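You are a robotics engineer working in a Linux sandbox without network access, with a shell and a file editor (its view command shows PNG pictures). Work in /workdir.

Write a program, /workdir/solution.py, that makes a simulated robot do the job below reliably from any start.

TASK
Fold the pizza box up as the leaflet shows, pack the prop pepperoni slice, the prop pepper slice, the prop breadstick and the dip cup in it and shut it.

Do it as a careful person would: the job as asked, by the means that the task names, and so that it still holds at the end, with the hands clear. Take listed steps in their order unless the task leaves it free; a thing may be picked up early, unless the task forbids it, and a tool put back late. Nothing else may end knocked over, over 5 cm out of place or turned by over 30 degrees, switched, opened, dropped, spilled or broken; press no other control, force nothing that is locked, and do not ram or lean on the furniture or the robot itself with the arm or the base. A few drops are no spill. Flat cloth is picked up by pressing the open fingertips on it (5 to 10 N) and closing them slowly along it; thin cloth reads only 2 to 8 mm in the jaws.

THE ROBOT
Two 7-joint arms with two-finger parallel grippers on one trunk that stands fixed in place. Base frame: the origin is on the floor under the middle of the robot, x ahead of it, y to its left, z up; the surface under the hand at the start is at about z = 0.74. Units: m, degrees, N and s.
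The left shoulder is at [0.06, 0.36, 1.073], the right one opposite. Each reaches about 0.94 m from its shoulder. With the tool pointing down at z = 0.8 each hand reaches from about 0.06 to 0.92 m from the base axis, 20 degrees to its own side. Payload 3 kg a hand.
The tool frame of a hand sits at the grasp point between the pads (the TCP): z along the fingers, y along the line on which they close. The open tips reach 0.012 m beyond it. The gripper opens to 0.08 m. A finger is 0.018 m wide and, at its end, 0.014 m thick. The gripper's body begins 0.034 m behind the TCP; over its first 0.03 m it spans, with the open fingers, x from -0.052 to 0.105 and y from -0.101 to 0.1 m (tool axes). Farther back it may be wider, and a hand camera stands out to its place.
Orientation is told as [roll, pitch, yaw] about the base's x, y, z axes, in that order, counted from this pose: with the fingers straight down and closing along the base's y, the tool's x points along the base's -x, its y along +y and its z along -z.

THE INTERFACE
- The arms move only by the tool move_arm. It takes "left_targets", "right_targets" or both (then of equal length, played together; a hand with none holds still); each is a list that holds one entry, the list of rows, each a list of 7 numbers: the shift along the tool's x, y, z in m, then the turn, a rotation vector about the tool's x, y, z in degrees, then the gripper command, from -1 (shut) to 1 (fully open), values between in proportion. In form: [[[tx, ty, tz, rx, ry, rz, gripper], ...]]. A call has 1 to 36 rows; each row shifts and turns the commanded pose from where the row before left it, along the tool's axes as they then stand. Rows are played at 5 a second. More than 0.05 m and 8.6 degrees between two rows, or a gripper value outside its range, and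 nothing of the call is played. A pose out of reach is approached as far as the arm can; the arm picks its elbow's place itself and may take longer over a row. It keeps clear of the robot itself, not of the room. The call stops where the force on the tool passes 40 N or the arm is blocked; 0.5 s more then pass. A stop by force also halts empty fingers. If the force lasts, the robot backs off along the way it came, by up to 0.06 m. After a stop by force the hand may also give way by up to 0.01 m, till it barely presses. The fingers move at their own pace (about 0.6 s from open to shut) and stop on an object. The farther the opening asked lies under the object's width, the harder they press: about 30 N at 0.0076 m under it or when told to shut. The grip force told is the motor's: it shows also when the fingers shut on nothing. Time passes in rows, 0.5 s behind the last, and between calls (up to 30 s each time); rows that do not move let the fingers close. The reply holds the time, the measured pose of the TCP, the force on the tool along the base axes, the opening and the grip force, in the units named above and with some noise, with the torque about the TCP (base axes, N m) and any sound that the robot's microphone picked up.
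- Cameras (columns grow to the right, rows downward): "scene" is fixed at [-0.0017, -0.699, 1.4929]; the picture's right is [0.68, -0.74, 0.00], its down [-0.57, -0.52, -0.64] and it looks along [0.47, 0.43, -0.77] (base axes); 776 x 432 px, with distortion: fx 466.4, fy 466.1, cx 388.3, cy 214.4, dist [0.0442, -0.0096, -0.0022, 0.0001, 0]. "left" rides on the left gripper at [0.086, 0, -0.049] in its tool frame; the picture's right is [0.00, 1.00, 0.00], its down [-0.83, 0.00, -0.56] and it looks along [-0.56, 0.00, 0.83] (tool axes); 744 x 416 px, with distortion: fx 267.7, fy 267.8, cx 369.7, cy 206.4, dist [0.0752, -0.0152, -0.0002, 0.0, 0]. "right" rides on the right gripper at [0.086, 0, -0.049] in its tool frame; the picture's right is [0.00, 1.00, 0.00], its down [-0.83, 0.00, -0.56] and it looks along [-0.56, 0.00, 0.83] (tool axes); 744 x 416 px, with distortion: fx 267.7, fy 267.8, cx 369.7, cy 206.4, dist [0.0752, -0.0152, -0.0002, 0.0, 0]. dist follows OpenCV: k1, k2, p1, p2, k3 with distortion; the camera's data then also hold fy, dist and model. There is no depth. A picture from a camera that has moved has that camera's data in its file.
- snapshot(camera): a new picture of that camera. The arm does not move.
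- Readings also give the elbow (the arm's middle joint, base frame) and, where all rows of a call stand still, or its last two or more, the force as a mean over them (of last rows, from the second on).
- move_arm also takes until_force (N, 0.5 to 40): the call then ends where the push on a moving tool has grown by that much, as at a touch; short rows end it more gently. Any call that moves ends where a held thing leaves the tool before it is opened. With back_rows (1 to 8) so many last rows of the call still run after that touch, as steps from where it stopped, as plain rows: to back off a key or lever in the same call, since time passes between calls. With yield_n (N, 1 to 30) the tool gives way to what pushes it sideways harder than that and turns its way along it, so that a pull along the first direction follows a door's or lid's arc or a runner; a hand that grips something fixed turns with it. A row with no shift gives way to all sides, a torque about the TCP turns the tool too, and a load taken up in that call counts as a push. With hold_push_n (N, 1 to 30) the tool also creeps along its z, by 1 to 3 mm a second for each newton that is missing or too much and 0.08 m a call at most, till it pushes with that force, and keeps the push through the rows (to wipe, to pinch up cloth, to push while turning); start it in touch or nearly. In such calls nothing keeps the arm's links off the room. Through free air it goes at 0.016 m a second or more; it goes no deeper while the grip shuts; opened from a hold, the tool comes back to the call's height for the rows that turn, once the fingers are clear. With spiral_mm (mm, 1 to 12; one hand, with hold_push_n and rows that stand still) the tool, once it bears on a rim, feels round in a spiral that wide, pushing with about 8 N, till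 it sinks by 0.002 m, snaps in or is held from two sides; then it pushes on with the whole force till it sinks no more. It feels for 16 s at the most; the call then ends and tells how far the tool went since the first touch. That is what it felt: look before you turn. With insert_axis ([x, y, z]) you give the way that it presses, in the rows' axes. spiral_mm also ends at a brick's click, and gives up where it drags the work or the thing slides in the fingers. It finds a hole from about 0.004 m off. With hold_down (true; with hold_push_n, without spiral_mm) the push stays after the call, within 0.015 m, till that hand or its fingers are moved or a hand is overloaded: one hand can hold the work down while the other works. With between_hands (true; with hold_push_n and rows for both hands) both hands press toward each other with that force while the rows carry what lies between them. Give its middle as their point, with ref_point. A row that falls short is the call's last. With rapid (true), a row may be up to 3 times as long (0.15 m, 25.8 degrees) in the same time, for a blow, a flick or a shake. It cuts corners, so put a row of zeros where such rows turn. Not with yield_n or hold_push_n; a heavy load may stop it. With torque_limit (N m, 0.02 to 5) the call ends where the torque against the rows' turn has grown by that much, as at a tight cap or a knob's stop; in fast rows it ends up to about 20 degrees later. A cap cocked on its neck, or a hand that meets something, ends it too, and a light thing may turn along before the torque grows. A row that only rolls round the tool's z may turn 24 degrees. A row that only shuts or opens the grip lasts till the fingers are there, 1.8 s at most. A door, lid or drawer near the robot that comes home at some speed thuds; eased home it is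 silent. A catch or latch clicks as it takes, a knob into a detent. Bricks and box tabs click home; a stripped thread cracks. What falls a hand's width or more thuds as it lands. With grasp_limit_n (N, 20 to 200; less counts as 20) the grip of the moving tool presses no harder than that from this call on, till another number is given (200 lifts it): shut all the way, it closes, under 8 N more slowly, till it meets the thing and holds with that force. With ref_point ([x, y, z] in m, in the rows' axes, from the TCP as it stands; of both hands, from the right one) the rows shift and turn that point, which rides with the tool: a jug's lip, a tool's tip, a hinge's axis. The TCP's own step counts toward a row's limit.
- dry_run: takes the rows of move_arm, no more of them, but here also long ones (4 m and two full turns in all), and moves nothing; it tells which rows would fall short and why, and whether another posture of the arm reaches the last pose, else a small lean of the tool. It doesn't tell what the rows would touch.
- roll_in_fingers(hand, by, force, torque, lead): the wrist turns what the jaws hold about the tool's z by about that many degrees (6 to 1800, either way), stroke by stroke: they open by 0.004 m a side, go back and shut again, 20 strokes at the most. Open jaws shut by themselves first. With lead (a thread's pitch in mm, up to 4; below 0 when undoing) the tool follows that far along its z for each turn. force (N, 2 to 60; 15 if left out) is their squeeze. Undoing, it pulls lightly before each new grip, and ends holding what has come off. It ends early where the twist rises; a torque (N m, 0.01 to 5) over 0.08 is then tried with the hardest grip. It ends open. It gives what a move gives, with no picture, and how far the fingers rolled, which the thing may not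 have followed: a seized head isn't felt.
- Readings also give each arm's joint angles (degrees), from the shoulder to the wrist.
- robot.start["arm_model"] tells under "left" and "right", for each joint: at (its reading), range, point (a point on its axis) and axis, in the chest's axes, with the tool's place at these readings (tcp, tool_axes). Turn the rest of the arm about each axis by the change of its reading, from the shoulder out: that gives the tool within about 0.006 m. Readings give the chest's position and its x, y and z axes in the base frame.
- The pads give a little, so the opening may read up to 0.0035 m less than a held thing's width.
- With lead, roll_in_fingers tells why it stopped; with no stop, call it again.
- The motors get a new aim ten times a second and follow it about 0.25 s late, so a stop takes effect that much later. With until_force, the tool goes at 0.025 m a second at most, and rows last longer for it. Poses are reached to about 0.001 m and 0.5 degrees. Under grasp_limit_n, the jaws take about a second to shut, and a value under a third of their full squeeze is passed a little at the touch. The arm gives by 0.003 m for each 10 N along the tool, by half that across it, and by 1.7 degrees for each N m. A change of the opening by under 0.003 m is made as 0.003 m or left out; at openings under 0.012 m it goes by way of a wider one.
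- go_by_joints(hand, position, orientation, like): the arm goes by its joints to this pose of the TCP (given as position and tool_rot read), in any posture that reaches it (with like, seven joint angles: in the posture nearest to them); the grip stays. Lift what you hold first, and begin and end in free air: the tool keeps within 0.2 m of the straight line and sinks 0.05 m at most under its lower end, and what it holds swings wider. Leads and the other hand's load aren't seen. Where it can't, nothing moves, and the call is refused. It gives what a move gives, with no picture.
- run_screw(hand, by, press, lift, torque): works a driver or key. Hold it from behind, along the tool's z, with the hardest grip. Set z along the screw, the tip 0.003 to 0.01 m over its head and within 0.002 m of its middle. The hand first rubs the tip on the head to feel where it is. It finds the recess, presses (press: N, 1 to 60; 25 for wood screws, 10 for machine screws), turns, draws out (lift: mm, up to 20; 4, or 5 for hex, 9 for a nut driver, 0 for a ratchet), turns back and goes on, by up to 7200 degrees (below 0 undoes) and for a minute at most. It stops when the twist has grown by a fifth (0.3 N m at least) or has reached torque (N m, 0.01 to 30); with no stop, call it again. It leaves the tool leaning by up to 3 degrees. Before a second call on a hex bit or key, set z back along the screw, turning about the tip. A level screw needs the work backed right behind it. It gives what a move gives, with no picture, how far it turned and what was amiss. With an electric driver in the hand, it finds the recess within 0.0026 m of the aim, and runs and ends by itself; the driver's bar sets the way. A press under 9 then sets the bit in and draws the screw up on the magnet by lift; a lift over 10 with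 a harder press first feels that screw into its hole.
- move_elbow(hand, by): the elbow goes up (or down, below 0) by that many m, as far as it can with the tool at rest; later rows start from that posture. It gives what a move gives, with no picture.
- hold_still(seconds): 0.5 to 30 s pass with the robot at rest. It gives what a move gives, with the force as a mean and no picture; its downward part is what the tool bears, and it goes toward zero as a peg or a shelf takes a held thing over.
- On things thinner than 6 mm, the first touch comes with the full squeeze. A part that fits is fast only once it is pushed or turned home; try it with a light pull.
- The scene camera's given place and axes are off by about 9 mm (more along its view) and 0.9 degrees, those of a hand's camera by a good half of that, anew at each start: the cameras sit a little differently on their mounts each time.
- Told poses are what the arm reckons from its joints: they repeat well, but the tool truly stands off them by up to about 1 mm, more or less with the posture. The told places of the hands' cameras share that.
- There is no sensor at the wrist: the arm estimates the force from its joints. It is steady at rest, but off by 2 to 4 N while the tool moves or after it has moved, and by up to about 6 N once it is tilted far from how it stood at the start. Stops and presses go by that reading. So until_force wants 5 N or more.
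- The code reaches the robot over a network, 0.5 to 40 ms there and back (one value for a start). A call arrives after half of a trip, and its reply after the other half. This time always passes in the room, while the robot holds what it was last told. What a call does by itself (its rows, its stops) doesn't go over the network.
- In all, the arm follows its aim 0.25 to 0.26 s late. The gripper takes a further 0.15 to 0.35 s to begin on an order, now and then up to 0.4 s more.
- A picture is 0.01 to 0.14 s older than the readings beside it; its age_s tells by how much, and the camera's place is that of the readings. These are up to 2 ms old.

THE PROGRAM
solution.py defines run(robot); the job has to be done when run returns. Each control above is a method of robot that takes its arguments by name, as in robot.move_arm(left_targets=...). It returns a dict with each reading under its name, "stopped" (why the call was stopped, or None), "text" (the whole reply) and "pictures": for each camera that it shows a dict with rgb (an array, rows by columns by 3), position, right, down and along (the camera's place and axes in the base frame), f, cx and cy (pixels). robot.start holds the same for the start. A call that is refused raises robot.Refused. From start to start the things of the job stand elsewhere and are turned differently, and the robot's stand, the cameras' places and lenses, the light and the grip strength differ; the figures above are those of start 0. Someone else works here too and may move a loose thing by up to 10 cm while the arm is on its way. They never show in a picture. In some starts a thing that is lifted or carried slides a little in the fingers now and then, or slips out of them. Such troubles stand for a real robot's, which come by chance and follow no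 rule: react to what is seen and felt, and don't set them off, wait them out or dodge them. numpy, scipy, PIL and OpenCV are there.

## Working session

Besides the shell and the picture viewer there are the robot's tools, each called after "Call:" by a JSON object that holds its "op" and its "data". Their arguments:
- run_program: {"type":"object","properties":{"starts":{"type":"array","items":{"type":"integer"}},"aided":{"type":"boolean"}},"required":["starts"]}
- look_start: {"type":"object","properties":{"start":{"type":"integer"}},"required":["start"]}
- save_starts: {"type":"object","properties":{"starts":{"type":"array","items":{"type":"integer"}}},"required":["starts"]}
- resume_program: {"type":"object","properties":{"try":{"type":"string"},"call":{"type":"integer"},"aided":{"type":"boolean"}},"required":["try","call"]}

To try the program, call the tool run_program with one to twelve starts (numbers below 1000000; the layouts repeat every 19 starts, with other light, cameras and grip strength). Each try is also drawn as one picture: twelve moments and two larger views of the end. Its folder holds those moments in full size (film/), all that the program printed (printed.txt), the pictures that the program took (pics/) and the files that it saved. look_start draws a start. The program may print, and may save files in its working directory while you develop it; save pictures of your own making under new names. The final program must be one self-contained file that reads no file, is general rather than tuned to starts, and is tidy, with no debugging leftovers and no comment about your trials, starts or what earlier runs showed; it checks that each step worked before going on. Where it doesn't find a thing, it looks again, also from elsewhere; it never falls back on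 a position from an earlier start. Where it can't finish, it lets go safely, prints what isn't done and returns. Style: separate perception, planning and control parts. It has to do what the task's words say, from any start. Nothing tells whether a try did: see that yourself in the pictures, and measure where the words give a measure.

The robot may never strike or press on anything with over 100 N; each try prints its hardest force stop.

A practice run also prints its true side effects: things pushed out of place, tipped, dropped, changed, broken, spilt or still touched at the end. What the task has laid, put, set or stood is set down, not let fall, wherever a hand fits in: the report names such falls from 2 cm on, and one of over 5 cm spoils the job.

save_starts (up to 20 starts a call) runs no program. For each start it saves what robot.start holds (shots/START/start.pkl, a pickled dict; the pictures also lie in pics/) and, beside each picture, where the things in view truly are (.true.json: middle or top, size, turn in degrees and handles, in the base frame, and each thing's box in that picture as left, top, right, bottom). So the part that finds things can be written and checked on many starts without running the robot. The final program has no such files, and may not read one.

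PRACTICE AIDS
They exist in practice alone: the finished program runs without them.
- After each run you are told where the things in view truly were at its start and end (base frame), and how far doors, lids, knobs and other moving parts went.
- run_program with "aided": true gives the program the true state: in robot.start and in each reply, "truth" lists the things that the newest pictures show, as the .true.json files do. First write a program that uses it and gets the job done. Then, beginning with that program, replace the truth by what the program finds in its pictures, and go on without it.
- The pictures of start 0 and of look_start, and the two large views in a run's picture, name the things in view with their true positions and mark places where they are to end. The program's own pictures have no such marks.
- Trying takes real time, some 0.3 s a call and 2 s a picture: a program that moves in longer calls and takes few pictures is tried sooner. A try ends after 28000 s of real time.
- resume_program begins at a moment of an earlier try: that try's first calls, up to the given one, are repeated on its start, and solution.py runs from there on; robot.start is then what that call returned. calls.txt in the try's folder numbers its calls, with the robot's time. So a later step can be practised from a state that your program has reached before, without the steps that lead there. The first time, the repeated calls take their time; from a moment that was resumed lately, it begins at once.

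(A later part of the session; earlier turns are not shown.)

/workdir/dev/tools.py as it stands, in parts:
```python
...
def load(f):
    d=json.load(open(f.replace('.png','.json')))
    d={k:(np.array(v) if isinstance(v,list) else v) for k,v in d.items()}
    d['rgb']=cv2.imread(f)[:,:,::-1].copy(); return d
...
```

```bash
cd /workdir; cat dev/base.py; cat dev/fold.py
```

```text
import numpy as np, cv2, pickle, json
from scipy.spatial.transform import Rotation as Rot
np.set_printoptions(precision=4, suppress=True, linewidth=200)
R0 = np.diag([-1., 1., -1.])
def rpy2R(a): return Rot.from_euler('xyz', a, degrees=True).as_matrix() @ R0
def R2rpy(R): return Rot.from_matrix(R @ R0.T).as_euler('xyz', degrees=True)
def unit(v): v=np.asarray(v,float); return v/np.linalg.norm(v)
def rot(axis, deg): return Rot.from_rotvec(unit(axis)*np.radians(deg)).as_matrix()
X,Y,Z=np.eye(3)
def sind(a): return np.sin(np.radians(a))
def cosd(a): return np.cos(np.radians(a))
def hyaw(h,R):
    M=R@R0.T; a=np.degrees(np.arctan2(M[1,0]-M[0,1],M[0,0]+M[1,1])); m=-70 if h=='left' else 70
    return (a-m+180)%360-180+m
class Arms:
    def __init__(s, robot):
        s.r=robot; s.last=robot.start; s.grip={}
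        s.cmd={}; s.verbose=True
        if 'left_position' not in s.last: s.last=robot.hold_still(seconds=0.5)
        for h in ('left','right'):
            s.cmd[h]=s.pose(h); w=s.last[h+'_gripper_width']; s.grip[h]=-1 if w<0.005 else min(1,w/0.04-1)
    def pose(s,h): return np.array(s.last[h+'_position']), rpy2R(s.last[h+'_tool_rot'])
    def rows(s,h,wps,step=0.04,turn=8.):
        p,R=s.cmd[h]; g=s.grip[h]; out=[]
        wps=list(wps)
        while wps:
            wp=wps.pop(0)
            if wp[1] is not None:
                a,b=hyaw(h,R),hyaw(h,wp[1])
                if abs(a-b)>120:
                    wps.insert(0,wp); wp=(None if wp[0] is None else (p+wp[0])/2,rot(Z,(a+b)/2)@R0,*wp[2:])
            q,Q=wp[0],wp[1]; g=wp[2] if len(wp)>2 and wp[2] is not None else g
            q=p if q is None else np.asarray(q,float); Q=R if Q is None else Q
            rv=Rot.from_matrix(R.T@Q).as_rotvec()
            n=max(1,int(np.ceil(max(np.linalg.norm(q-p)/step,np.degrees(np.linalg.norm(rv))/turn)-1e-9)))
            d=(q-p)/n; dR=Rot.from_rotvec(rv/n).as_matrix()
            for i in range(n):
                out.append([*(R.T@d),*np.degrees(rv/n),g]); R=R@dR
            p,R=q,Q
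        return [[float(x) for x in r] for r in out],(p,R),g
    def extra(s):
        return ' | '.join(l for l in s.last['text'].split('\n') if l.strip() and not l.startswith(('left_','right_','clock','chest','right joints','left joints','stops so far')))
    def move(s,h,wps,step=0.04,turn=8.,**kw):
        return s.both({h:wps},step,turn,**kw)
    def both(s,plan,step=0.04,turn=8.,**kw):
        P={h:s.rows(h,w,step,turn) for h,w in plan.items()}
        n=max(len(p[0]) for p in P.values())
        for h,p in P.items(): p[0].extend([[0.]*6+[float(p[2])]]*(n-len(p[0])))
        reset=False
        for i in range(0,n,36):
            s.last=s.r.move_arm(**{h+'_targets':[p[0][i:i+36]] for h,p in P.items()},**kw)
            if s.extra() and "until_force" not in kw: print('   !!',list(P),s.extra()[:230])
            reset=bool(s.last['stopped']) or 'commanded pose is now' in s.last['text']
            if reset: break
        if s.last['stopped']:
            for h in ('left','right'): s.cmd[h]=s.pose(h)
        for h,p in P.items():
            s.grip[h]=p[2]
            s.cmd[h]=s.pose(h) if reset or 'hold_push_n' in kw else p[1]
        return s.last
    def snap(s,c):
        return s.r.snapshot(camera=c)
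def lookR(cam_pos, target, up):
    a=unit(np.asarray(target,float)-cam_pos); d=-(np.asarray(up,float)); d=unit(d-a*(d@a)); r=np.cross(d,a)
    C=np.c_[r,d,a]
    T=np.c_[[0,1,0],unit([-0.8265,0,-0.563]),unit([-0.563,0,0.8265])]
    R=C@T.T
    return np.asarray(cam_pos)-R@np.array([0.086,0,-0.049]),R
SH={'left side':'FarS','right side':'NearS','left front ear':'FarFE','right front ear':'NearFE','left back ear':'FarBE','right back ear':'NearBE','front wall':'Front','wall top':'Top','inner wall':'Inner','back wall':'Back','lid':'Lid','left lid wing':'FarW','right lid wing':'NearW','lid flap':'Flap'}
class Dev(Arms):
    """box-frame helper, mm"""
    def frame(s,c,yaw): s.c=np.array([c[0],c[1],0.74]); s.B=rot(Z,yaw-180)
    def P(s,u,v,z): return s.c+s.B@np.array([u,v,z])/1000
    def O(s,yaw=0,lean=None,deg=0):
        R=rot(Z,yaw)@R0
        if lean is not None and deg: R=rot(np.cross(Z,[lean[0],lean[1],0]),deg)@R
        return s.B@R
    def at(s,p,R,g=None,off=(0,0,12)):
        return (s.P(*p)-R@np.array(off)/1000,R,g)
    def rep(s,h,tag='',off=(0,0,12)):
        p,R=s.pose(h); q=s.B.T@(p+R@np.array(off)/1000-s.c)*1000
        print(f"{tag:14s} t={s.last['clock']:.0f} {h[0]} tip={np.round(q,1)} F={np.round(s.B.T@np.array(s.last[h+'_force']),1)} w={s.last[h+'_gripper_width']*1000:.1f}")
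        return q
    def state(s,tag='',cams=('scene',),update=False):
        th={}
        for c in cams:
            for t in s.snap(c).get('truth',[]): th[t['name']]=t
        out=' '.join(f"{SH[n[10:]]}={t['now']:.0f}" for n,t in th.items() if n[10:] in SH and abs(t['now'])>0.5)
        b=th.get('pizza box')
        if b:
            out+=f" | box {np.round(s.B.T@(np.array(b['centre'])-s.c)*1000,1)} yaw {b['yaw']} tilt {b['tilt']}"
            if update: s.frame(b['centre'],b['yaw'])
        print(f'  STATE {tag}: {out}')
        return th
PIV={'':(0,0),'back wall':(0,-96.5),'front wall':(0,96.5),'left side':(91.5,0),'right side':(-91.5,0),'lid':(0,-147.5),'wall top':(0,147.7),'inner wall':(0,154.4),
 'left back ear':(117.7,-93.2),'right back ear':(-117.7,-93.2),'left front ear':(117.7,93.2),'right front ear':(-117.7,93.2),'left lid wing':(86.9,-239.5),'right lid wing':(-86.9,-239.5),'lid flap':(0,-330)}
PAR={'back wall':'','front wall':'','left side':'','right side':'','lid':'back wall','wall top':'front wall','inner wall':'wall top','left back ear':'left side','left front ear':'left side','right back ear':'right side','right front ear':'right side','left lid wing':'lid','right lid wing':'lid','lid flap':'lid'}
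OUT={'back wall':-Y,'front wall':Y,'left side':X,'right side':-X,'lid':-Y,'wall top':Y,'inner wall':Y,'left back ear':-Y,'left front ear':Y,'right back ear':-Y,'right front ear':Y,'left lid wing':X,'right lid wing':-X,'lid flap':-Y}
def fk(n,p,ang):
    p=np.array(p,float)
    while n:
        o=np.array([*PIV[n],1.4]); p=o+rot(np.cross(OUT[n],Z),ang[n])@(p-o); n=PAR[n]
    return p
def _state(s,tag='',cams=('scene','left'),update=True,quiet=False):
    th={}
    for c in cams:
        for t in s.snap(c).get('truth',[]): th[t['name']]=t
    ang={n[10:]:t['now'] for n,t in th.items() if n[10:] in SH}
    a=[];b=[]
    for n,t in th.items():
        k=n[10:]
        if n=='pizza box': a.append((0,0)); b.append(t['centre'][:2])
        elif k=='inside': a.append((0,-1.8)); b.append(t['top'][:2])
        elif k in SH:
            try: a.append(fk(PAR[k],(*PIV[k],1.4),ang)[:2]); b.append(t['pivot'][:2])
            except KeyError: pass
    old=getattr(s,'shown',{}); ch={n:x for n,x in ang.items() if abs(x-old.get(n,0))>1.5}; s.shown={**old,**ch}; out=' '.join(f"{SH[n]}={x:.0f}" for n,x in sorted(ch.items()))
    if len(a)>=3:
        a=np.array(a,float)/1000; b=np.array(b); a0=a-a.mean(0); b0=b-b.mean(0)
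        y=np.degrees(np.arctan2((a0[:,0]*b0[:,1]-a0[:,1]*b0[:,0]).sum(),(a0*b0).sum())); c=b.mean(0)-rot(Z,y)[:2,:2]@a.mean(0)
        if hasattr(s,'B'):
            d=s.B[:2,:2].T@(c-s.c[:2])*1000; dy=y-np.degrees(np.arctan2(s.B[1,0],s.B[0,0]))
            out+=f" | moved {d[0]:.1f} {d[1]:.1f} {dy:.1f}"
        if 'pizza box' in th and th['pizza box']['tilt']: out+=f" tilt {th['pizza box']['tilt']}"
        if update: s.frame(c,y+180)
    if not quiet: print(f'   [{tag}] {out}')
    s.th=th; s.ang=getattr(s,'ang',{}); s.ang.update(ang)
    return ang
Dev.state=_state
FT=14.5; CT=2.8
YAW={'left':-90,'right':90}
def wait(A,t): A.last=A.r.hold_still(seconds=t)
def sync(A,h): A.cmd[h]=A.pose(h)
def park(A,h,z=170):
    p,R=A.cmd[h]; up=p.copy(); up[2]=max(p[2],0.74+0.13)
    A.move(h,[(up,R),A.at((-40,270 if h=='left' else -400,z),A.O(YAW[h]))],step=0.045)
def hold(A,h,u,v,yaw=None,lean=None,deg=0,w=0,force=27,hi=130,against=(0,0)):
    R=A.O(YAW[h] if yaw is None else yaw,lean,deg); Rb=A.B.T@R; z=CT+abs(Rb[2,1])*(FT+w/2)+abs(Rb[2,0])*6
    A.move(h,[A.at((u,v,hi),R,w/40-1),A.at((u,v,z+10),R)],step=0.045); sync(A,h)
    d=np.array([0.06,0.36 if h=='left' else -0.36,0])-A.P(u,v,0)*[1,1,0]; d=A.B.T@unit(d)*0.3-Z
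    p=np.array([u,v,z]); dep=min(10,force*0.45)
    A.move(h,[A.at(p+Z*3,R),A.at(p,R),A.at(p+d*dep,R),(None,None)],step=0.004)
    dep+=np.clip((force-A.last[h+'_force'][2])*0.5,-3,7)
    A.move(h,[A.at(p+d*dep,R),A.at(p+d*dep-np.array([*against,0])*2.5,R)],step=0.0013); A.rep(h,'hold')
def need(A,n,lo):
    if A.ang.get(n,0)<lo: raise SystemExit(f'FAILED {n}')
def pry(A,h,hp,n,L,yaw,bite=5.5,lean=2.3,trace=False):
    n=np.array([n[0],n[1],0.]); hp=np.array([hp[0],hp[1],0.])
    R=A.O(yaw,-n,lean); sg=-np.sign((A.B.T@R[:,1])@n); off=np.array((0,sg*40,12))
    K=lambda s,z:A.at(hp+n*s+Z*z,R,1,off=off)
    def q():
        p,Q=A.pose(h); d=A.B.T@(p+Q@off/1000-A.c)*1000-hp; return d@n,d[2]
    A.move(h,[K(-L-8,130),K(-L-8,20),K(-L-8,8)],step=0.045); sync(A,h)
    A.move(h,[K(-L-6,3),K(-L-6,1),K(-L-6,-1.2)]); zt=q()[1]; z0=zt-0.2
    A.move(h,[K(-L+b,z0) for b in (-6,-4,-2,-1,0,1,2,3)]); e,z1=q()
    s0=e+L-0.2
    for top,lap,b,dwell in ((32,0,bite,4),(50,5,bite-2,2)):
        if lap: w=[K(s0-L-5,15),K(s0-L-5,6),K(s0-L-4,z0+1.2)]+[K(s0-L+x,z0+0.8) for x in np.arange(-1,b+.1,0.9)]
        else: w=[K(s0-L+x,z0) for x in np.linspace(3-s0,b,5)[1:]]
        for th in [2,5]+list(np.linspace(10,top,int((top-10)/7)+1)): w.append(K(s0-(L-b)*cosd(th),max(z0+.8,zt+(L-b)*sind(th)-lap*min(1,th/20))))
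        A.move(h,w); wait(A,dwell); s,z=q()
        if trace: print(f'   pry zt {zt:.1f} z1 {z1:.1f} edge {s0:.1f} r {np.hypot(s-s0,z-zt):.1f} F',np.round(A.B.T@np.array(A.last[h+'_force']),1)); A.state('top',update=False)
        A.move(h,[K(s0-(L+4)*cosd(top),(L+4)*sind(top)),K(-L-8,(L+4)*sind(top))])
        if trace: A.state('pried',update=False)
    return s0
def bend(A,h,hp,n,L,peak,yaw,dwell=10,lap=11,lean=8,lean_end=12,trace=False):
    n=np.array([n[0],n[1],0.]); hp=np.array([hp[0],hp[1],0.]); r=L-13
    def K(s,z,ln=lean):
        R=A.O(yaw,-n,ln); sg=np.sign((A.B.T@R[:,1])@n)
        return A.at(hp+n*s+Z*z,R,-1,off=(0,sg*FT,12))
    def face(th,rad): return (-rad*cosd(th)-1.4*sind(th),1.4+rad*sind(th)-1.4*cosd(th))
    d=lap*np.tan(np.radians(lean))
    w=[K(-L-12,45),(None,None),K(-L-10,22),K(-L-8,13),K(-L-6,9),K(-L-2,8)]
    for th in np.linspace(20,76,8):
        s,z=face(th,L); w.append(K(s+d,z-lap))
    ths=np.linspace(90,peak,6)
    for i,th in enumerate(ths): w.append(K(*face(th,r),lean+(lean_end-lean)*i/5))
    A.move(h,w); wait(A,dwell)
    if trace: A.rep(h,'peak'); A.state('peak',update=False)
    A.move(h,[K(*face(th,r),lean_end) for th in ths[-2::-2]]+[K(-L*0.4,r),K(-L*0.5,r+10),K(-L*0.5,130)],step=0.045)
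def fold(A,h,hp,n,L,peak,yaw,trace=False,bite=5.5,**kw):
    s0=pry(A,h,hp,n,L,yaw,bite=bite,trace=trace)
    bend(A,h,np.array(hp)+np.array(n)*s0,n,L,peak,yaw,trace=trace,**kw)
def ear(A,h,su,sv,peak,z=11,r=46,dwell=10,trace=False):
    def C(psi,gap=0,dz=0):
        H=np.array([su*(91.5+1.5),sv*93.2,0])
        e=np.array([-su*sind(psi),sv*cosd(psi),0]); n=np.array([su*cosd(psi),sv*sind(psi),0])
        corner=np.array([su*9*np.clip(cosd(psi)*4,-1,1),sv*FT*min(1,sind(psi)*4),0])
        return A.at(H+e*r+n*(1.4+gap)+corner+Z*(z+dz),A.O(0,n,np.interp(psi,[0,60,90,120],[12,14,14,6])),-1)
    A.move(h,[C(0,18,110),C(0,18,15),C(0,18)],step=0.045); sync(A,h)
    for a0,a1 in ((0,50),(50,100),(100,peak)):
        A.move(h,[C(a) for a in np.linspace(a0,a1,7)])
        if trace: A.state(f'{a1}',update=False)
    wait(A,dwell)
    if trace: A.rep(h,'peak'); A.state('peak',update=False)
    A.move(h,[C(a) for a in np.linspace(peak,80,8)[1:]]+[C(80,6),C(80,6),C(80,6,110)],step=0.045)
def lift(A,h,z=130):
    p,R=A.cmd[h]; q=p.copy(); q[2]=max(p[2],0.74+z/1000); m=A.pose(h)[0]+Z*0.004
    A.move(h,[(m,R),(q,R)],step=0.045)
def carry(A,h,su,v,c,yaw,side=82):
    R=A.O(YAW[h]); g=(su*(91.5+2),v,26)
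    A.move(h,[A.at((su*97,v,130),R,0),A.at((su*97,v,26),R),A.at(g,R,-1),(None,None),(None,None),(None,None)],step=0.045); A.rep(h,'grip')
    A.frame(c,yaw); R=A.O(YAW[h])
    A.move(h,[A.at(g,R)],step=0.02,turn=3)
    A.move(h,[(None,None,-0.2),(None,None),(None,None),A.at((g[0],v,130),R)],step=0.045)
import re,time
def dry(A,plan):
    n=max(len(w) for w in plan.values()); kw={}
    for h,w in plan.items():
        p,R=A.cmd[h]; rows=[]
        for wp in list(w)+[None]*(n-len(w)):
            q,Q=(p,R) if wp is None else wp[:2]
            g=1 if wp is None or len(wp)<3 or wp[2] is None else wp[2]
            rows.append([float(x) for x in (*(R.T@(q-p)),*np.degrees(Rot.from_matrix(R.T@Q).as_rotvec()),g)]); p,R=q,Q
        kw[h+'_targets']=[rows]
    return A.r.dry_run(**kw)
def pushpath(A,hp,n,L,yaw,peak=143):
    n=np.array([n[0],n[1],0.]); hp=np.array([hp[0],hp[1],0.])
    def K(s,z,ln,pad):
        R=A.O(yaw,-n,ln); sg=np.sign((A.B.T@R[:,1])@n)
        return A.at(hp+n*s+Z*z,R,1 if pad else -1,off=(0,-sg*40 if pad else sg*FT,12))
    r=L-13
    return [K(-L-8,130,2.3,1),K(-L+6,0,2.3,1),K(-(L-6)*cosd(50),35,2.3,1),K(-L,7,8,0),K(0,r,8,0),K(-r*cosd(peak),r*sind(peak),20,0)]
def chain(th,ph,r,off=-1.4):
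    e=lambda a:np.array([cosd(a),sind(a)]); a=th+ph
    return np.array([96.5,1.4])+51.2*e(th)+6.7*e(th+ph/2)+r*e(a)+off*e(a+90)
def gripwall(A,h,su,v,z=22):
    R=A.O(YAW[h]); g=(su*91.5,v,z)
    A.move(h,[A.at((su*96,v,130),R,-0.1),A.at((su*96,v,z),R),A.at(g,R,-1),(None,None),(None,None),(None,None)],step=0.045); A.rep(h,'grip')
    return g,R
def pitched(A,g,R,a):
    T=rot(X,a); o=np.array([0,-96.5,0])
    return A.at(o+T@(np.array(g)-o),A.B@T@A.B.T@R)
def lidpt(T,s,off=1.4,share=None):
    lam=T/2
    for i in range(8): lam=T/(2+51*cosd(lam)/160) if share is None else T-share
    e=lambda a:np.array([-cosd(a),sind(a)]); b=T-lam
    return np.array([-96.5,1.4])+51*e(b)+s*e(T)+off*e(T-90)
def gripfront(A,h='left',z=25):
    R=A.O(0); g=(0,93.2,z)
    A.move(h,[A.at((0,93,130),R,-0.3),A.at(g,R),(None,None,-1)]+[(None,None)]*4,step=0.045)
    return g,R
def pitchedf(A,g,R,a):
    T=rot(X,-a); o=np.array([0,98,0])
    return A.at(o+T@(np.array(g)-o),A.B@T@A.B.T@R)
def lp(T,s,off=1.4): return lidpt(T,s,off,share=min(90,T*0.72))
```

```bash
cd /workdir; for f in e1 e3 e4 e5 e7 e8 e9 e10 e11; do echo "#### $f"; cat dev/$f.py; done
```

```text
#### e1
def run(robot):
    try: go(robot)
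    except SystemExit as e: print(e)
def go(robot):
    A=Dev(robot); A.state()
    park(A,'right')
    hold(A,'left',60,14,yaw=-180,lean=(0,1),deg=24,w=16,against=(1,0))
    fold(A,'right',(-91.5,-25),(1,0),51.2,155,90)
    A.state('peak'); lift(A,'left'); park(A,'left'); A.state('near'); need(A,'right side',60)
    carry(A,'right',-1,-20,(0.5,-0.11),180); park(A,'right'); A.state('carried')
    hold(A,'right',-58,-15,yaw=0,w=80,against=(-1,0))
    fold(A,'left',(91.5,20),(-1,0),51.2,155,-90,bite=7)
    lift(A,'right'); A.state('far'); need(A,'left side',60)
    for sv in (1,-1):
        h,o=('left','right') if sv>0 else ('right','left')
        A.both({h:[A.at((100,sv*150,150),A.O(0))],o:[A.at((0,-sv*152,150),A.O(0))]},step=0.045)
        hold(A,o,0,-sv*152,yaw=0,w=70,force=25)
        for su in (1,-1):
            ear(A,h,su,sv,150,trace=su>0); A.state('ear')
        lift(A,o)
    A.state('ears'); A.snap('left'); A.snap('scene'); wait(A,0.5)
#### e3
def run(robot):
    A=Dev(robot); A.state(); h='left'; U=0
    A.move(h,[A.at((U,240,150),A.O(0),-1)],step=0.045)
    g,Rg=gripwall(A,'right',-1,-58)
    A.move('right',[pitched(A,g,Rg,a) for a in (3,6,9,11)])
    def E(v,z,ln,w=0): return A.at((U,v,z),A.O(0,(0,1),ln),w/40-1,off=(0,-w/2-FT,12))
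    def Q(v,z,ln,w): return A.at((U,v,z),A.O(0,(0,1),ln),w/40-1,off=(0,w/2,12))
    A.move(h,[E(235,100,25),E(222,26,25),E(187,26,25)]); A.state('under',update=False)
    A.move('right',[pitched(A,g,Rg,a) for a in (9,7,5,3,1.5,0)]); A.state('lowered',update=False)
    w=[]
    for th in (20,30,40,50):
        p=chain(th,16,47); w.append(E(p[0]-15*sind(25),p[1]-15*cosd(25),25))
    for th,ln in ((60,28),(70,33),(80,39),(87,45)): w.append(E(*chain(th,12,32),ln))
    A.move(h,w,step=0.01); A.state('up',update=False); A.rep(h)
    A.move(h,[E(*chain(87,12,32),45,w) for w in (15,30,45,45,45)]); A.state('open',update=False)
    for q in ((120,46,45,45),(110,45,45,45),(99.5,45,45,45),(99,44,30,42),(99,42,15,38),(99,40,0,35),(99,30,0,30),(99,22,0,22)):
        A.move(h,[Q(*q)],step=0.006,turn=5); A.state(f'{q}',update=False); A.rep(h)
    A.move(h,[Q(98.5,22,0,w) for w in (18,14,10)]+[A.at((U,93.2,22),A.O(0),-1),(None,None),(None,None),(None,None)]); A.state('shut',update=False); A.rep(h)
    wait(A,5)
    A.move(h,[A.at((U,93.2,22),A.O(0),-0.2),(None,None),(None,None),A.at((U,93.2,130),A.O(0))]); A.state('rest',update=False); A.snap('scene')
    A.move('right',[(None,None,-0.2),(None,None),(None,None),A.at((g[0],g[1],130),Rg)]); A.state('free'); wait(A,0.5)
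#### e4
def run(robot):
    A=Dev(robot); A.state(); h='left'; U=0; A.grip['right']=-1
    def Q(v,z,ln,w): return A.at((U,v,z),A.O(0,(0,1),ln),w/40-1,off=(0,w/2,12))
    def rep(t):
        A.state(t,update=False); A.rep(h,f"ff={A.last['left_finger_force']}")
    for q in ((99,22,0,30),(99,14,0,27),(99,13,0,23),(99,15,0,23),(98.5,15,0,19),(98.5,15,0,15)):
        A.move(h,[Q(*q),(None,None),(None,None)],step=0.006,turn=5); rep(f'{q}')
    A.move(h,[A.at((U,92,15),A.O(0),-1),(None,None),(None,None),(None,None)]); rep('shut')
    wait(A,2); rep('shut')
    A.move(h,[A.at((U,93,18),A.O(0),-1),(None,None),(None,None),(None,None)]); rep('up')
    A.move(h,[A.at((U,93.2,18),A.O(0),-0.2),(None,None),(None,None),A.at((U,93.2,130),A.O(0))]); A.state('rest',update=False); A.snap('scene')
    wait(A,0.5)
#### e5
def run(robot):
    A=Dev(robot); A.state(); h='left'; U=0; A.grip['right']=-1
    def rep(t):
        A.state(t,update=False,cams=('scene',)); A.rep(h,f"ff={A.last['left_finger_force']}")
    R=A.O(0)
    A.move(h,[A.at((U,93.2,60),R,-0.3),A.at((U,93.2,20),R)]); sync(A,h)
    A.move(h,[A.at((U,93.2,19),R,-1)]+[(None,None)]*6,grasp_limit_n=20); rep('pinch')
    for z in (16,13,10,7):
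        A.move(h,[A.at((U,93.2,z),R),(None,None)],step=0.001); rep(f'{z}')
    A.move(h,[A.at((U,93.2,16),R),(None,None,-0.3),(None,None),(None,None),A.at((U,93.2,80),R)]); rep('rest')
    wait(A,0.5)
#### e7
def run(robot):
    try: go(robot)
    except SystemExit as e: print(e)
def go(robot):
    A=Dev(robot); A.state(); h='left'; A.grip['right']=-1
    R=A.O(0)
    A.move('right',[(None,None,-0.2),(None,None),(None,None),A.at((-91,-58,130),A.O(90))],grasp_limit_n=200)
    A.move(h,[A.at((0,90,80),R,-1),(None,None),(None,None),A.at((0,90,60),R)],grasp_limit_n=200); sync(A,h)
    A.move(h,[A.at((0,90,46),R),(None,None)],step=0.0015); A.rep(h); A.state('press')
    A.move(h,[A.at((0,93,70),R),(None,None,-0.3),(None,None),(None,None),A.at((0,93,25),R),(None,None,-1)]+[(None,None)]*4)
    A.frame((0.5,0.04),180)
    A.move(h,[A.at((0,93,25),A.O(0))],step=0.02,turn=3)
    A.move(h,[(None,None,-0.3),(None,None),(None,None),A.at((0,93,130),A.O(0))]); A.state('carried')
    park(A,'right'); A.move('right',[A.at((0,-340,150),A.O(0))])
    hold(A,'left',0,-170,yaw=-90,w=70,against=(0,1))
    fold(A,'right',(0,-331),(0,1),43,135,0,trace=True)
    lift(A,'left'); A.state('flap'); need(A,'lid flap',60)
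    park(A,'right')
    hold(A,'left',55,-245,yaw=-180,lean=(0,1),deg=24,w=16,against=(1,0))
    fold(A,'right',(-86.9,-284),(1,0),42,125,90,trace=True)
    lift(A,'left'); A.state('near'); need(A,'right lid wing',50)
    A.move('left',[A.at((100,-100,170),A.O(-90))])
    hold(A,'right',-54,-255,yaw=0,w=80,against=(-1,0))
    fold(A,'left',(86.9,-220),(-1,0),42,125,-90,bite=7,trace=True)
    lift(A,'right'); A.state('far'); wait(A,0.5)
#### e8
def run(robot):
    try: go(robot)
    except SystemExit as e: print(e)
def go(robot):
    A=Dev(robot); A.state()
    hold(A,'right',-54,-255,yaw=0,w=80,against=(-1,0))
    bend(A,'left',(86.9,-212),(-1,0),42,166,-90,lean=1,trace=True)
    lift(A,'right'); A.state('far'); park(A,'right')
    hold(A,'left',55,-245,yaw=-180,lean=(0,1),deg=24,w=16,against=(1,0))
    bend(A,'right',(-86.9,-284),(1,0),42,166,90,trace=True)
    lift(A,'left'); A.state('near'); wait(A,0.5)
    h='right'
    def K(v,z,ln,off=-9): return A.at((0,v,z),A.O(90,(0,-1),ln),0.5,off=(off,0,10.5))
    def Lq(v,z,ln=30): return A.at((0,v,z),A.O(-90,(0,1),ln),0.5,off=(-8,0,10.5))
    A.move(h,[K(-380,130,25)],step=0.045)
    g,Rg=gripfront(A)
    A.move('left',[pitchedf(A,g,Rg,a) for a in (3,6,9,12,15)]); A.state('pitched',update=False)
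    A.move(h,[K(-360,22,28),K(-322,22,28)])
    A.move('left',[pitchedf(A,g,Rg,a) for a in (12,9,6,3,1,0)]); A.state('lowered',update=False)
    w=[]
    for T in (15,25,35,45,55,65):
        p=lp(T,184); w.append(K(p[0]+12*sind(28),p[1]-12*cosd(28),28))
    A.move(h,w,step=0.015); A.state('65',update=False)
    A.move(h,[K(*lp(T,165),ln) for T,ln in ((75,25),(90,20))],step=0.015); A.state('90',update=False)
    A.move('left',[(None,None,-0.3),(None,None),(None,None),A.at((0,93,100),A.O(0)),Lq(120,90),Lq(108,30),Lq(99.5,28)])
    A.move(h,[K(*lp(T,150),ln) for T,ln in ((100,15),(110,10),(120,5),(130,0))],step=0.015); A.state('130',update=False)
    for T in (140,146,152,158):
        A.move(h,[K(*lp(T,140),0,-6)],step=0.005); A.state(f'{T}',update=False); A.rep(h)
        if A.last['stopped']: break
    wait(A,0.5)
#### e9
def run(robot):
    A=Dev(robot); A.state(); A.grip['left']=-1
    h='right'
    def K(v,z,ln,off=-9): return A.at((0,v,z),A.O(90,(0,-1),ln),0.5,off=(off,0,10.5))
    def Lq(v,z,ln=30): return A.at((0,v,z),A.O(-90,(0,1),ln),0.5,off=(-8,0,10.5))
    A.move(h,[K(*lp(T,150),ln) for T,ln in ((100,15),(110,10),(118,5))],step=0.015); A.state('118',update=False); wait(A,10)
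    A.move(h,[K(*lp(T,150),ln) for T,ln in ((100,15),(90,20),(70,30),(50,45),(40,50))],step=0.02); A.state('rest')
    A.move('left',[(None,None,-0.3),(None,None),(None,None),A.at((0,93,100),A.O(0)),Lq(120,90),Lq(108,30),Lq(99.5,28)])
    A.move(h,[K(*lp(T,150),ln) for T,ln in ((50,45),(70,30),(90,20),(100,15),(110,10),(120,5),(130,0))],step=0.015); A.state('130',update=False)
    for T in (140,146,152,158):
        A.move(h,[K(*lp(T,140),0,-6)],step=0.005); A.state(f'{T}',update=False); A.rep(h)
        if A.last['stopped']: break
    wait(A,0.5)
#### e10
def run(robot):
    A=Dev(robot); A.state(); A.grip['left']=-1
    h='right'
    def K(v,z,ln,off=-9): return A.at((0,v,z),A.O(90,(0,-1),ln),0.5,off=(off,0,10.5))
    def Lq(v,z,ln=45): return A.at((0,v,z),A.O(-90,(0,1),ln),0.5,off=(-8,0,10.5))
    A.move('left',[(None,None,-0.3),(None,None),(None,None),A.at((0,93,100),A.O(0)),Lq(120,90),Lq(108,48),Lq(99.5,46)])
    RT=lambda T,s=45:K(*lp(T,s),min(50,max(5,175-T)),-7)
    A.move(h,[RT(T,s) for T,s in ((50,150),(70,140),(90,120),(100,100),(110,80),(120,60),(130,45))],step=0.015); A.state('130',update=False)
    A.move(h,[RT(T) for T in (140,146,152,158,161)],step=0.003); A.state(f'161',update=False); A.rep(h)
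    A.move('left',[Lq(112,52),Lq(112,90),Lq(78,90)],step=0.008); A.state('tuck',update=False); A.rep('left'); A.rep(h)
    for T,v,z in ((164,79,80),(167,80,71),(170,82,69),(173,85,69)):
        A.both({h:[RT(T)],'left':[Lq(v,z)]},step=0.005); A.state(f'{T}',update=False); A.rep(h)
    A.move('left',[Lq(115,75),Lq(170,75)]); A.state('out',update=False)
    for T in (178,184,190):
        A.move(h,[RT(T)],step=0.002); A.state(f'{T}',update=False); A.rep(h)
        if A.last['stopped']: return
    wait(A,10)
    A.move(h,[RT(178),RT(170),K(-60,200,0)],step=0.01); A.state('rest'); wait(A,10); A.state('rest'); wait(A,0.5)
#### e11
def run(robot):
    A=Dev(robot); A.state(cams=('scene','left','right')); h='right'
    park(A,'left')
    g=(0,-60,2.8); R=A.O(90)
    A.move(h,[A.at((0,-60,130),R,1),A.at((0,-60,12),R)],step=0.045); sync(A,h)
    A.move(h,[A.at((0,-60,5),R),A.at((0,-60,2.5),R),A.at((0,-60,0),R)],step=0.003); A.rep(h); A.state('pressed')
    c0=A.c.copy(); y0=np.degrees(np.arctan2(A.B[1,0],A.B[0,0]))+180
    for f,st,hp in ((0.2,0.003,0),(0.4,0.008,0),(0.6,0.003,5),(0.8,0.008,5),(1,0.016,5)):
        A.frame(c0+(np.array([0.52,-0.16,0.74])-c0)*f,y0+(180-y0)*f)
        p,R,_=A.at((0,-60,0),A.O(90))
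        if hp: p[2]=A.cmd[h][0][2]
        A.move(h,[(p,R)],step=st,turn=st*330,**({'hold_push_n':hp} if hp else {})); A.rep(h); A.state(f'{f}',update=False)
    lift(A,h); A.state('end'); wait(A,0.5)
```

```bash
cd /workdir; cat dev/tools.py dev/lay.py dev/tab.py dev/show.py; python dev/lay.py 2>/dev/null | head -40; sed -n '/^def run/,$p' runs/057_start4/solution.py
```

```text
import json,cv2,glob,numpy as np,sys
sys.path.insert(0,'/workdir/dev')
from base import *
def load(f):
    d=json.load(open(f.replace('.png','.json')))
    d={k:(np.array(v) if isinstance(v,list) else v) for k,v in d.items()}
    d['rgb']=cv2.imread(f)[:,:,::-1].copy(); return d
def proj(c,P):
    Q=(np.asarray(P,float)-c['position'])@np.c_[c['right'],c['down'],c['along']]
    x=Q[...,0]/Q[...,2]; y=Q[...,1]/Q[...,2]; k1,k2,p1,p2,k3=c['dist']; r=x*x+y*y
    s=1+k1*r+k2*r*r+k3*r**3
    u=c['f']*(x*s+2*p1*x*y+p2*(r+2*x*x))+c['cx']; v=c['fy']*(y*s+p1*(r+2*y*y)+2*p2*x*y)+c['cy']
    bad=(Q[...,2]<0.01)|(r>4)
    return np.stack([np.where(bad,-1e4,u),np.where(bad,-1e4,v)],-1)
import json,glob,numpy as np
def things(k):
    th={}
    for f in glob.glob(f'/workdir/shots/{k}/pics/*.true.json'):
        for t in json.load(open(f))['things']: th[t['name']]=t
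    return th
if __name__=='__main__':
  for k in range(19):
    th=things(k); b=th['pizza box']; c=np.array(b['centre'][:2]); a=np.radians(b['yaw']-180); B=np.array([[np.cos(a),-np.sin(a)],[np.sin(a),np.cos(a)]])
    P=lambda u,v:c+B@np.array([u,v])/1000
    L=np.array([.06,.36]);R=np.array([.06,-.36]); d=lambda s,p:np.linalg.norm(s-p)
    l=th.get('leaflet')
    s=f"{k:2d} box {c} yaw {b['yaw']%360:.0f} Lhold {d(L,P(0,70)):.2f} Lpush {d(L,P(-102,80)):.2f} Rfar {d(R,P(102,-80)):.2f}"
    if l: s+=f" leaf {l['centre'][:2]} {l['yaw']:.0f}"
    s+=' props '+' '.join(str(np.round(B.T@(np.array(t['centre'][:2])-c)*1000).astype(int)).replace('  ',' ') for n,t in th.items() if n.startswith(('prop','dip')))
    print(s)
from tools import *
import pickle
half=[(0,201),(34,201),(36,205),(65,205),(67,201),(85,201),(88,152),(131,152),(141,132),(142.7,95),(142.7,-95),(141,-132),(131,-152),(88,-152),(110,-165),(129,-200),(129,-308),(88,-327),(82,-331),(71,-374),(0,-374)]
OUTL=np.array(half+[(-u,v) for u,v in half[::-1]])
tiles=[]; r=0.004
for i in range(19):
    s=pickle.load(open(f'/workdir/shots/{i}/start.pkl','rb'))
    th={}
    for f in glob.glob(f'/workdir/shots/{i}/pics/*.true.json'):
        for t in json.load(open(f))['things']: th[t['name']]=t
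    xs=np.arange(1.1,0.15,-r); ys=np.arange(0.6,-0.9,-r)
    Yg,Xg=np.meshgrid(ys,xs); P=np.stack([Xg,Yg,0*Xg+0.74],-1)
    c=s['pictures']['scene']; m=proj(c,P).astype(np.float32)
    im=cv2.remap(c['rgb'][:,:,::-1].copy(),m[...,0],m[...,1],cv2.INTER_LINEAR)
    px=lambda Q:np.int32(np.c_[(0.6-Q[:,1])/r,(1.1-Q[:,0])/r])
    b=th['pizza box']; cv2.polylines(im,[px(OUTL/1000@rot(Z,b['yaw']-180)[:2,:2].T+b['centre'][:2])],True,(0,0,255),1)
    cv2.polylines(im,[px(OUTL/1000+[0.5,-0.12])],True,(0,255,0),1)
    for n,t in th.items():
        if n.startswith(('prop','dip','leaf')):
            a,bb=np.array(t['size'][:2])/2
            cv2.polylines(im,[px(np.array([[a,bb],[a,-bb],[-a,-bb],[-a,bb]])@rot(Z,t['yaw'])[:2,:2].T+t['centre'][:2])],True,(0,255,255),1)
    cv2.putText(im,str(i),(5,20),0,0.7,(0,0,255),2)
    tiles.append(im)
tiles.append(0*tiles[0])
cv2.imwrite('/workdir/v/a.png',np.vstack([np.hstack(tiles[j:j+4]) for j in range(0,20,4)]))
import sys,cv2,numpy as np
run=sys.argv[1]; ims=[]
import glob
d=glob.glob(f'/workdir/runs/{run}_*')[0]
for n in sys.argv[2:]:
    f=glob.glob(f'{d}/pics/{int(n):03d}_*.png')[0]; x=cv2.imread(f)
    if 'scene' in f: x=cv2.resize(x[90:325,200:620],(744,416),interpolation=cv2.INTER_CUBIC)
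    cv2.putText(x,n,(5,20),0,0.7,(0,0,255),2); ims.append(x)
if len(ims)%2 and len(ims)>1: ims.append(ims[0]*0)
cv2.imwrite('/workdir/v/a.png',np.vstack([np.hstack(ims[i:i+2]) for i in range(0,len(ims),2)]))
 0 box [ 0.456 -0.199] yaw 151 Lhold 0.66 Lpush 0.56 Rfar 0.45 leaf [0.853, -0.268] -86 props [-208 371] [ 64 343] [ -3 412] [-223 227]
 1 box [ 0.555 -0.224] yaw 174 Lhold 0.72 Lpush 0.64 Rfar 0.59 props [-30 390] [121 325] [-44 277] [133 474]
 2 box [ 0.619 -0.096] yaw 175 Lhold 0.68 Lpush 0.59 Rfar 0.68 props [212 371] [-10 292] [ 44 448] [-172 313]
 3 box [ 0.643 -0.117] yaw 150 Lhold 0.75 Lpush 0.64 Rfar 0.64 props [-310 207] [-210 370] [-116 472] [-327 362]
 4 box [ 0.577 -0.093] yaw 178 Lhold 0.65 Lpush 0.56 Rfar 0.64 props [-23 481] [105 284] [-85 293] [-224 328]
 5 box [ 0.52  -0.373] yaw 148 Lhold 0.84 Lpush 0.74 Rfar 0.52 props [-202 513] [-92 272] [-305 340] [-80 444]
 6 box [ 0.645 -0.218] yaw 179 Lhold 0.78 Lpush 0.69 Rfar 0.69 props [-160 225] [234 302] [-48 308] [ 70 292]
 7 box [ 0.631 -0.15 ] yaw 182 Lhold 0.72 Lpush 0.64 Rfar 0.69 props [-14 360] [ 94 282] [-152 424] [ 95 433]
 8 box [ 0.645 -0.125] yaw 214 Lhold 0.69 Lpush 0.66 Rfar 0.75 props [153 236] [337 135] [255 53] [289 223]
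 9 box [ 0.561 -0.149] yaw 212 Lhold 0.65 Lpush 0.62 Rfar 0.66 props [319 42] [225 99] [305 228] [153 202]
10 box [ 0.468 -0.335] yaw 182 Lhold 0.75 Lpush 0.69 Rfar 0.52 props [140 362] [ 6 379] [201 458] [262 362]
11 box [ 0.685 -0.244] yaw 178 Lhold 0.82 Lpush 0.74 Rfar 0.72 props [-124 412] [ 97 505] [-20 253] [ 76 412]
12 box [ 0.569 -0.284] yaw 141 Lhold 0.81 Lpush 0.71 Rfar 0.54 props [-270 255] [-80 289] [-66 439] [-306 413]
13 box [ 0.43  -0.162] yaw 190 Lhold 0.58 Lpush 0.53 Rfar 0.50 props [128 448] [171 249] [379 306] [349 155]
14 box [ 0.553 -0.274] yaw 191 Lhold 0.74 Lpush 0.69 Rfar 0.61 props [-163 397] [ 11 397] [ 82 248] [174 467]
15 box [ 0.593 -0.225] yaw 178 Lhold 0.74 Lpush 0.66 Rfar 0.63 props [ 97 496] [ 46 271] [-115 273] [ 26 388]
16 box [ 0.546 -0.208] yaw 133 Lhold 0.75 Lpush 0.65 Rfar 0.50 props [-189 206] [-87 273] [-132 372] [-245  34]
17 box [ 0.636 -0.1  ] yaw 164 Lhold 0.71 Lpush 0.61 Rfar 0.67 props [ 17 332] [121 437] [-43 498] [-196 414]
18 box [ 0.524 -0.144] yaw 190 Lhold 0.63 Lpush 0.56 Rfar 0.60 props [388 263] [252 258] [255 17] [239 133]
def run(robot):
    A=Dev(robot); A.state(); A.grip['left']=-1
    h='right'
    def K(v,z,ln,off=-9): return A.at((0,v,z),A.O(90,(0,-1),ln),0.5,off=(off,0,10.5))
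    def Lq(v,z,ln=30): return A.at((0,v,z),A.O(-90,(0,1),ln),0.5,off=(-8,0,10.5))
    A.move(h,[K(*lp(T,150),ln) for T,ln in ((100,15),(110,10),(118,5))],step=0.015); A.state('118',update=False); wait(A,10)
    A.move(h,[K(*lp(T,150),ln) for T,ln in ((100,15),(90,20),(70,30),(50,45),(40,50))],step=0.02); A.state('rest')
    A.move('left',[(None,None,-0.3),(None,None),(None,None),A.at((0,93,100),A.O(0)),Lq(120,90),Lq(108,30),Lq(99.5,28)])
    A.move(h,[K(*lp(T,150),ln) for T,ln in ((50,45),(70,30),(90,20),(100,15),(110,10),(120,5),(130,0))],step=0.015); A.state('130',update=False)
    for T in (140,146,152,158):
        A.move(h,[K(*lp(T,140),0,-6)],step=0.005); A.state(f'{T}',update=False); A.rep(h)
        if A.last['stopped']: break
    wait(A,0.5)
```

```bash
cd /workdir; python dev/tab.py; sed -n '/^def run/,$p' runs/056_start4/solution.py | head -50; cat shots/0/pics/*scene*.true.json | python -c "
import json,sys
d=json.load(sys.stdin)
for t in d['things']: print(json.dumps(t)[:330])
" | head -30
```

```text
def run(robot):
    A=Dev(robot); A.state()
    h='right'
    def K(v,z,ln,off=-9): return A.at((0,v,z),A.O(90,(0,-1),ln),0.5,off=(off,0,10.5))
    def Lq(v,z,ln=30): return A.at((0,v,z),A.O(-90,(0,1),ln),0.5,off=(-8,0,10.5))
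    A.move(h,[K(-380,130,55)],step=0.045)
    g,Rg=gripfront(A)
    A.move('left',[pitchedf(A,g,Rg,a) for a in (3,6,9,12,15,17)]); A.state('pitched',update=False)
    A.move(h,[K(-350,62,55),K(-300,62,55)])
    A.move('left',[pitchedf(A,g,Rg,a) for a in (12,9,6,3,1,0)]); A.state('lowered',update=False)
    A.move(h,[K(*lp(T,160),ln) for T,ln in ((25,55),(35,55),(45,50),(55,42),(65,35))],step=0.015); A.state('65',update=False)
    A.move(h,[K(*lp(T,155),ln) for T,ln in ((75,28),(90,20))],step=0.015); A.state('90',update=False)
    A.move('left',[(None,None,-0.3),(None,None),(None,None),A.at((0,93,100),A.O(0)),Lq(120,90),Lq(108,30),Lq(99.5,28)])
    A.move(h,[K(*lp(T,150),ln) for T,ln in ((100,15),(110,10),(120,5),(130,0))],step=0.015); A.state('130',update=False)
    for T in (140,146,152,158):
        A.move(h,[K(*lp(T,140),0,-6)],step=0.005); A.state(f'{T}',update=False); A.rep(h)
        if A.last['stopped']: break
    wait(A,0.5)
{"name": "pizza box", "centre": [0.456, -0.199, 0.741], "size": [0.183, 0.193, 0.003], "yaw": 151.0, "tilt": 0, "foot_top_z": [0.74, 0.743], "box": [313, 158, 421, 243]}
{"name": "prop pepperoni slice", "centre": [0.454, 0.226, 0.751], "size": [0.055, 0.074, 0.022], "yaw": 161.0, "tilt": 0, "foot_top_z": [0.74, 0.762], "box": [229, 94, 259, 122]}
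{"name": "pizza box inside", "top": [0.455, -0.2, 0.743], "size": [0.156, 0.156], "yaw": 151.0}
{"name": "prop pepper slice", "centre": [0.678, 0.07, 0.751], "size": [0.055, 0.074, 0.022], "yaw": 87.0, "tilt": 0, "foot_top_z": [0.74, 0.762], "box": [334, 82, 368, 108]}
{"name": "prop breadstick", "centre": [0.653, 0.163, 0.751], "size": [0.026, 0.09, 0.022], "yaw": 122.0, "tilt": 0, "foot_top_z": [0.74, 0.761], "box": [312, 72, 328, 96]}
{"name": "dip cup", "centre": [0.371, 0.108, 0.753], "size": [0.046, 0.046, 0.026], "yaw": -60.0, "tilt": 0, "foot_top_z": [0.74, 0.766], "box": [233, 135, 254, 155]}
{"name": "pizza box left front ear", "centre": [0.618, -0.15, 0.741], "handles": [[0.62, -0.125, 0.741]], "moves": "turns", "axis": [0.87, -0.49, 0.0], "pivot": [0.604, -0.176, 0.741], "now": -0.0, "shut_open": [90.0, 0.0], "box": [386, 139, 412, 159]}
{"name": "pizza box left side", "centre": [0.558, -0.256, 0.741], "moves": "turns", "axis": [-0.49, -0.87, 0.0], "pivot": [0.535, -0.244, 0.741], "now": 0.0, "shut_open": [90.0, 0.0], "box": [392, 155, 443, 220]}
{"name": "pizza box front wall", "centre": [0.516, -0.092, 0.741], "moves": "turns", "axis": [0.87, -0.49, 0.0], "pivot": [0.503, -0.115, 0.741], "now": -0.0, "shut_open": [90.0, 0.0], "box": [309, 144, 392, 175]}
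{"name": "pizza box wall top", "centre": [0.53, -0.067, 0.741], "moves": "turns", "axis": [0.87, -0.49, 0.0], "pivot": [0.528, -0.07, 0.741], "now": -0.0, "shut_open": [90.0, 0.0], "box": [309, 142, 384, 160]}
{"name": "pizza box inner wall", "centre": [0.544, -0.043, 0.741], "handles": [[0.552, -0.028, 0.741]], "moves": "turns", "axis": [0.87, -0.49, 0.0], "pivot": [0.531, -0.064, 0.741], "now": 0.0, "shut_open": [90.0, 0.0], "box": [307, 129, 383, 158]}
{"name": "leaflet", "centre": [0.853, -0.268, 0.873], "size": [0.42, 0.193, 0.265], "yaw": -86.0, "tilt": 0, "foot_top_z": [0.74, 1.005], "box": [407, -9, 638, 185]}
{"name": "pizza box left back ear", "centre": [0.498, -0.362, 0.741], "handles": [[0.478, -0.377, 0.741]], "moves": "turns", "axis": [-0.87, 0.49, 0.0], "pivot": [0.512, -0.338, 0.741], "now": 0.0, "shut_open": [90.0, 0.0], "box": [422, 214, 449, 242]}
{"name": "pizza box back wall", "centre": [0.395, -0.305, 0.741], "moves": "turns", "axis": [-0.87, 0.49, 0.0], "pivot": [0.408, -0.283, 0.741], "now": -0.0, "shut_open": [90.0, 0.0], "box": [334, 221, 430, 264]}
{"name": "pizza box right front ear", "centre": [0.414, -0.035, 0.741], "handles": [[0.429, -0.017, 0.741]], "moves": "turns", "axis": [0.87, -0.49, 0.0], "pivot": [0.399, -0.06, 0.741], "now": -0.0, "shut_open": [90.0, 0.0], "box": [288, 159, 313, 181]}
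{"name": "pizza box right side", "centre": [0.353, -0.141, 0.741], "moves": "turns", "axis": [0.49, 0.87, 0.0], "pivot": [0.376, -0.154, 0.741], "now": 0.0, "shut_open": [90.0, 0.0], "box": [291, 177, 334, 248]}
```

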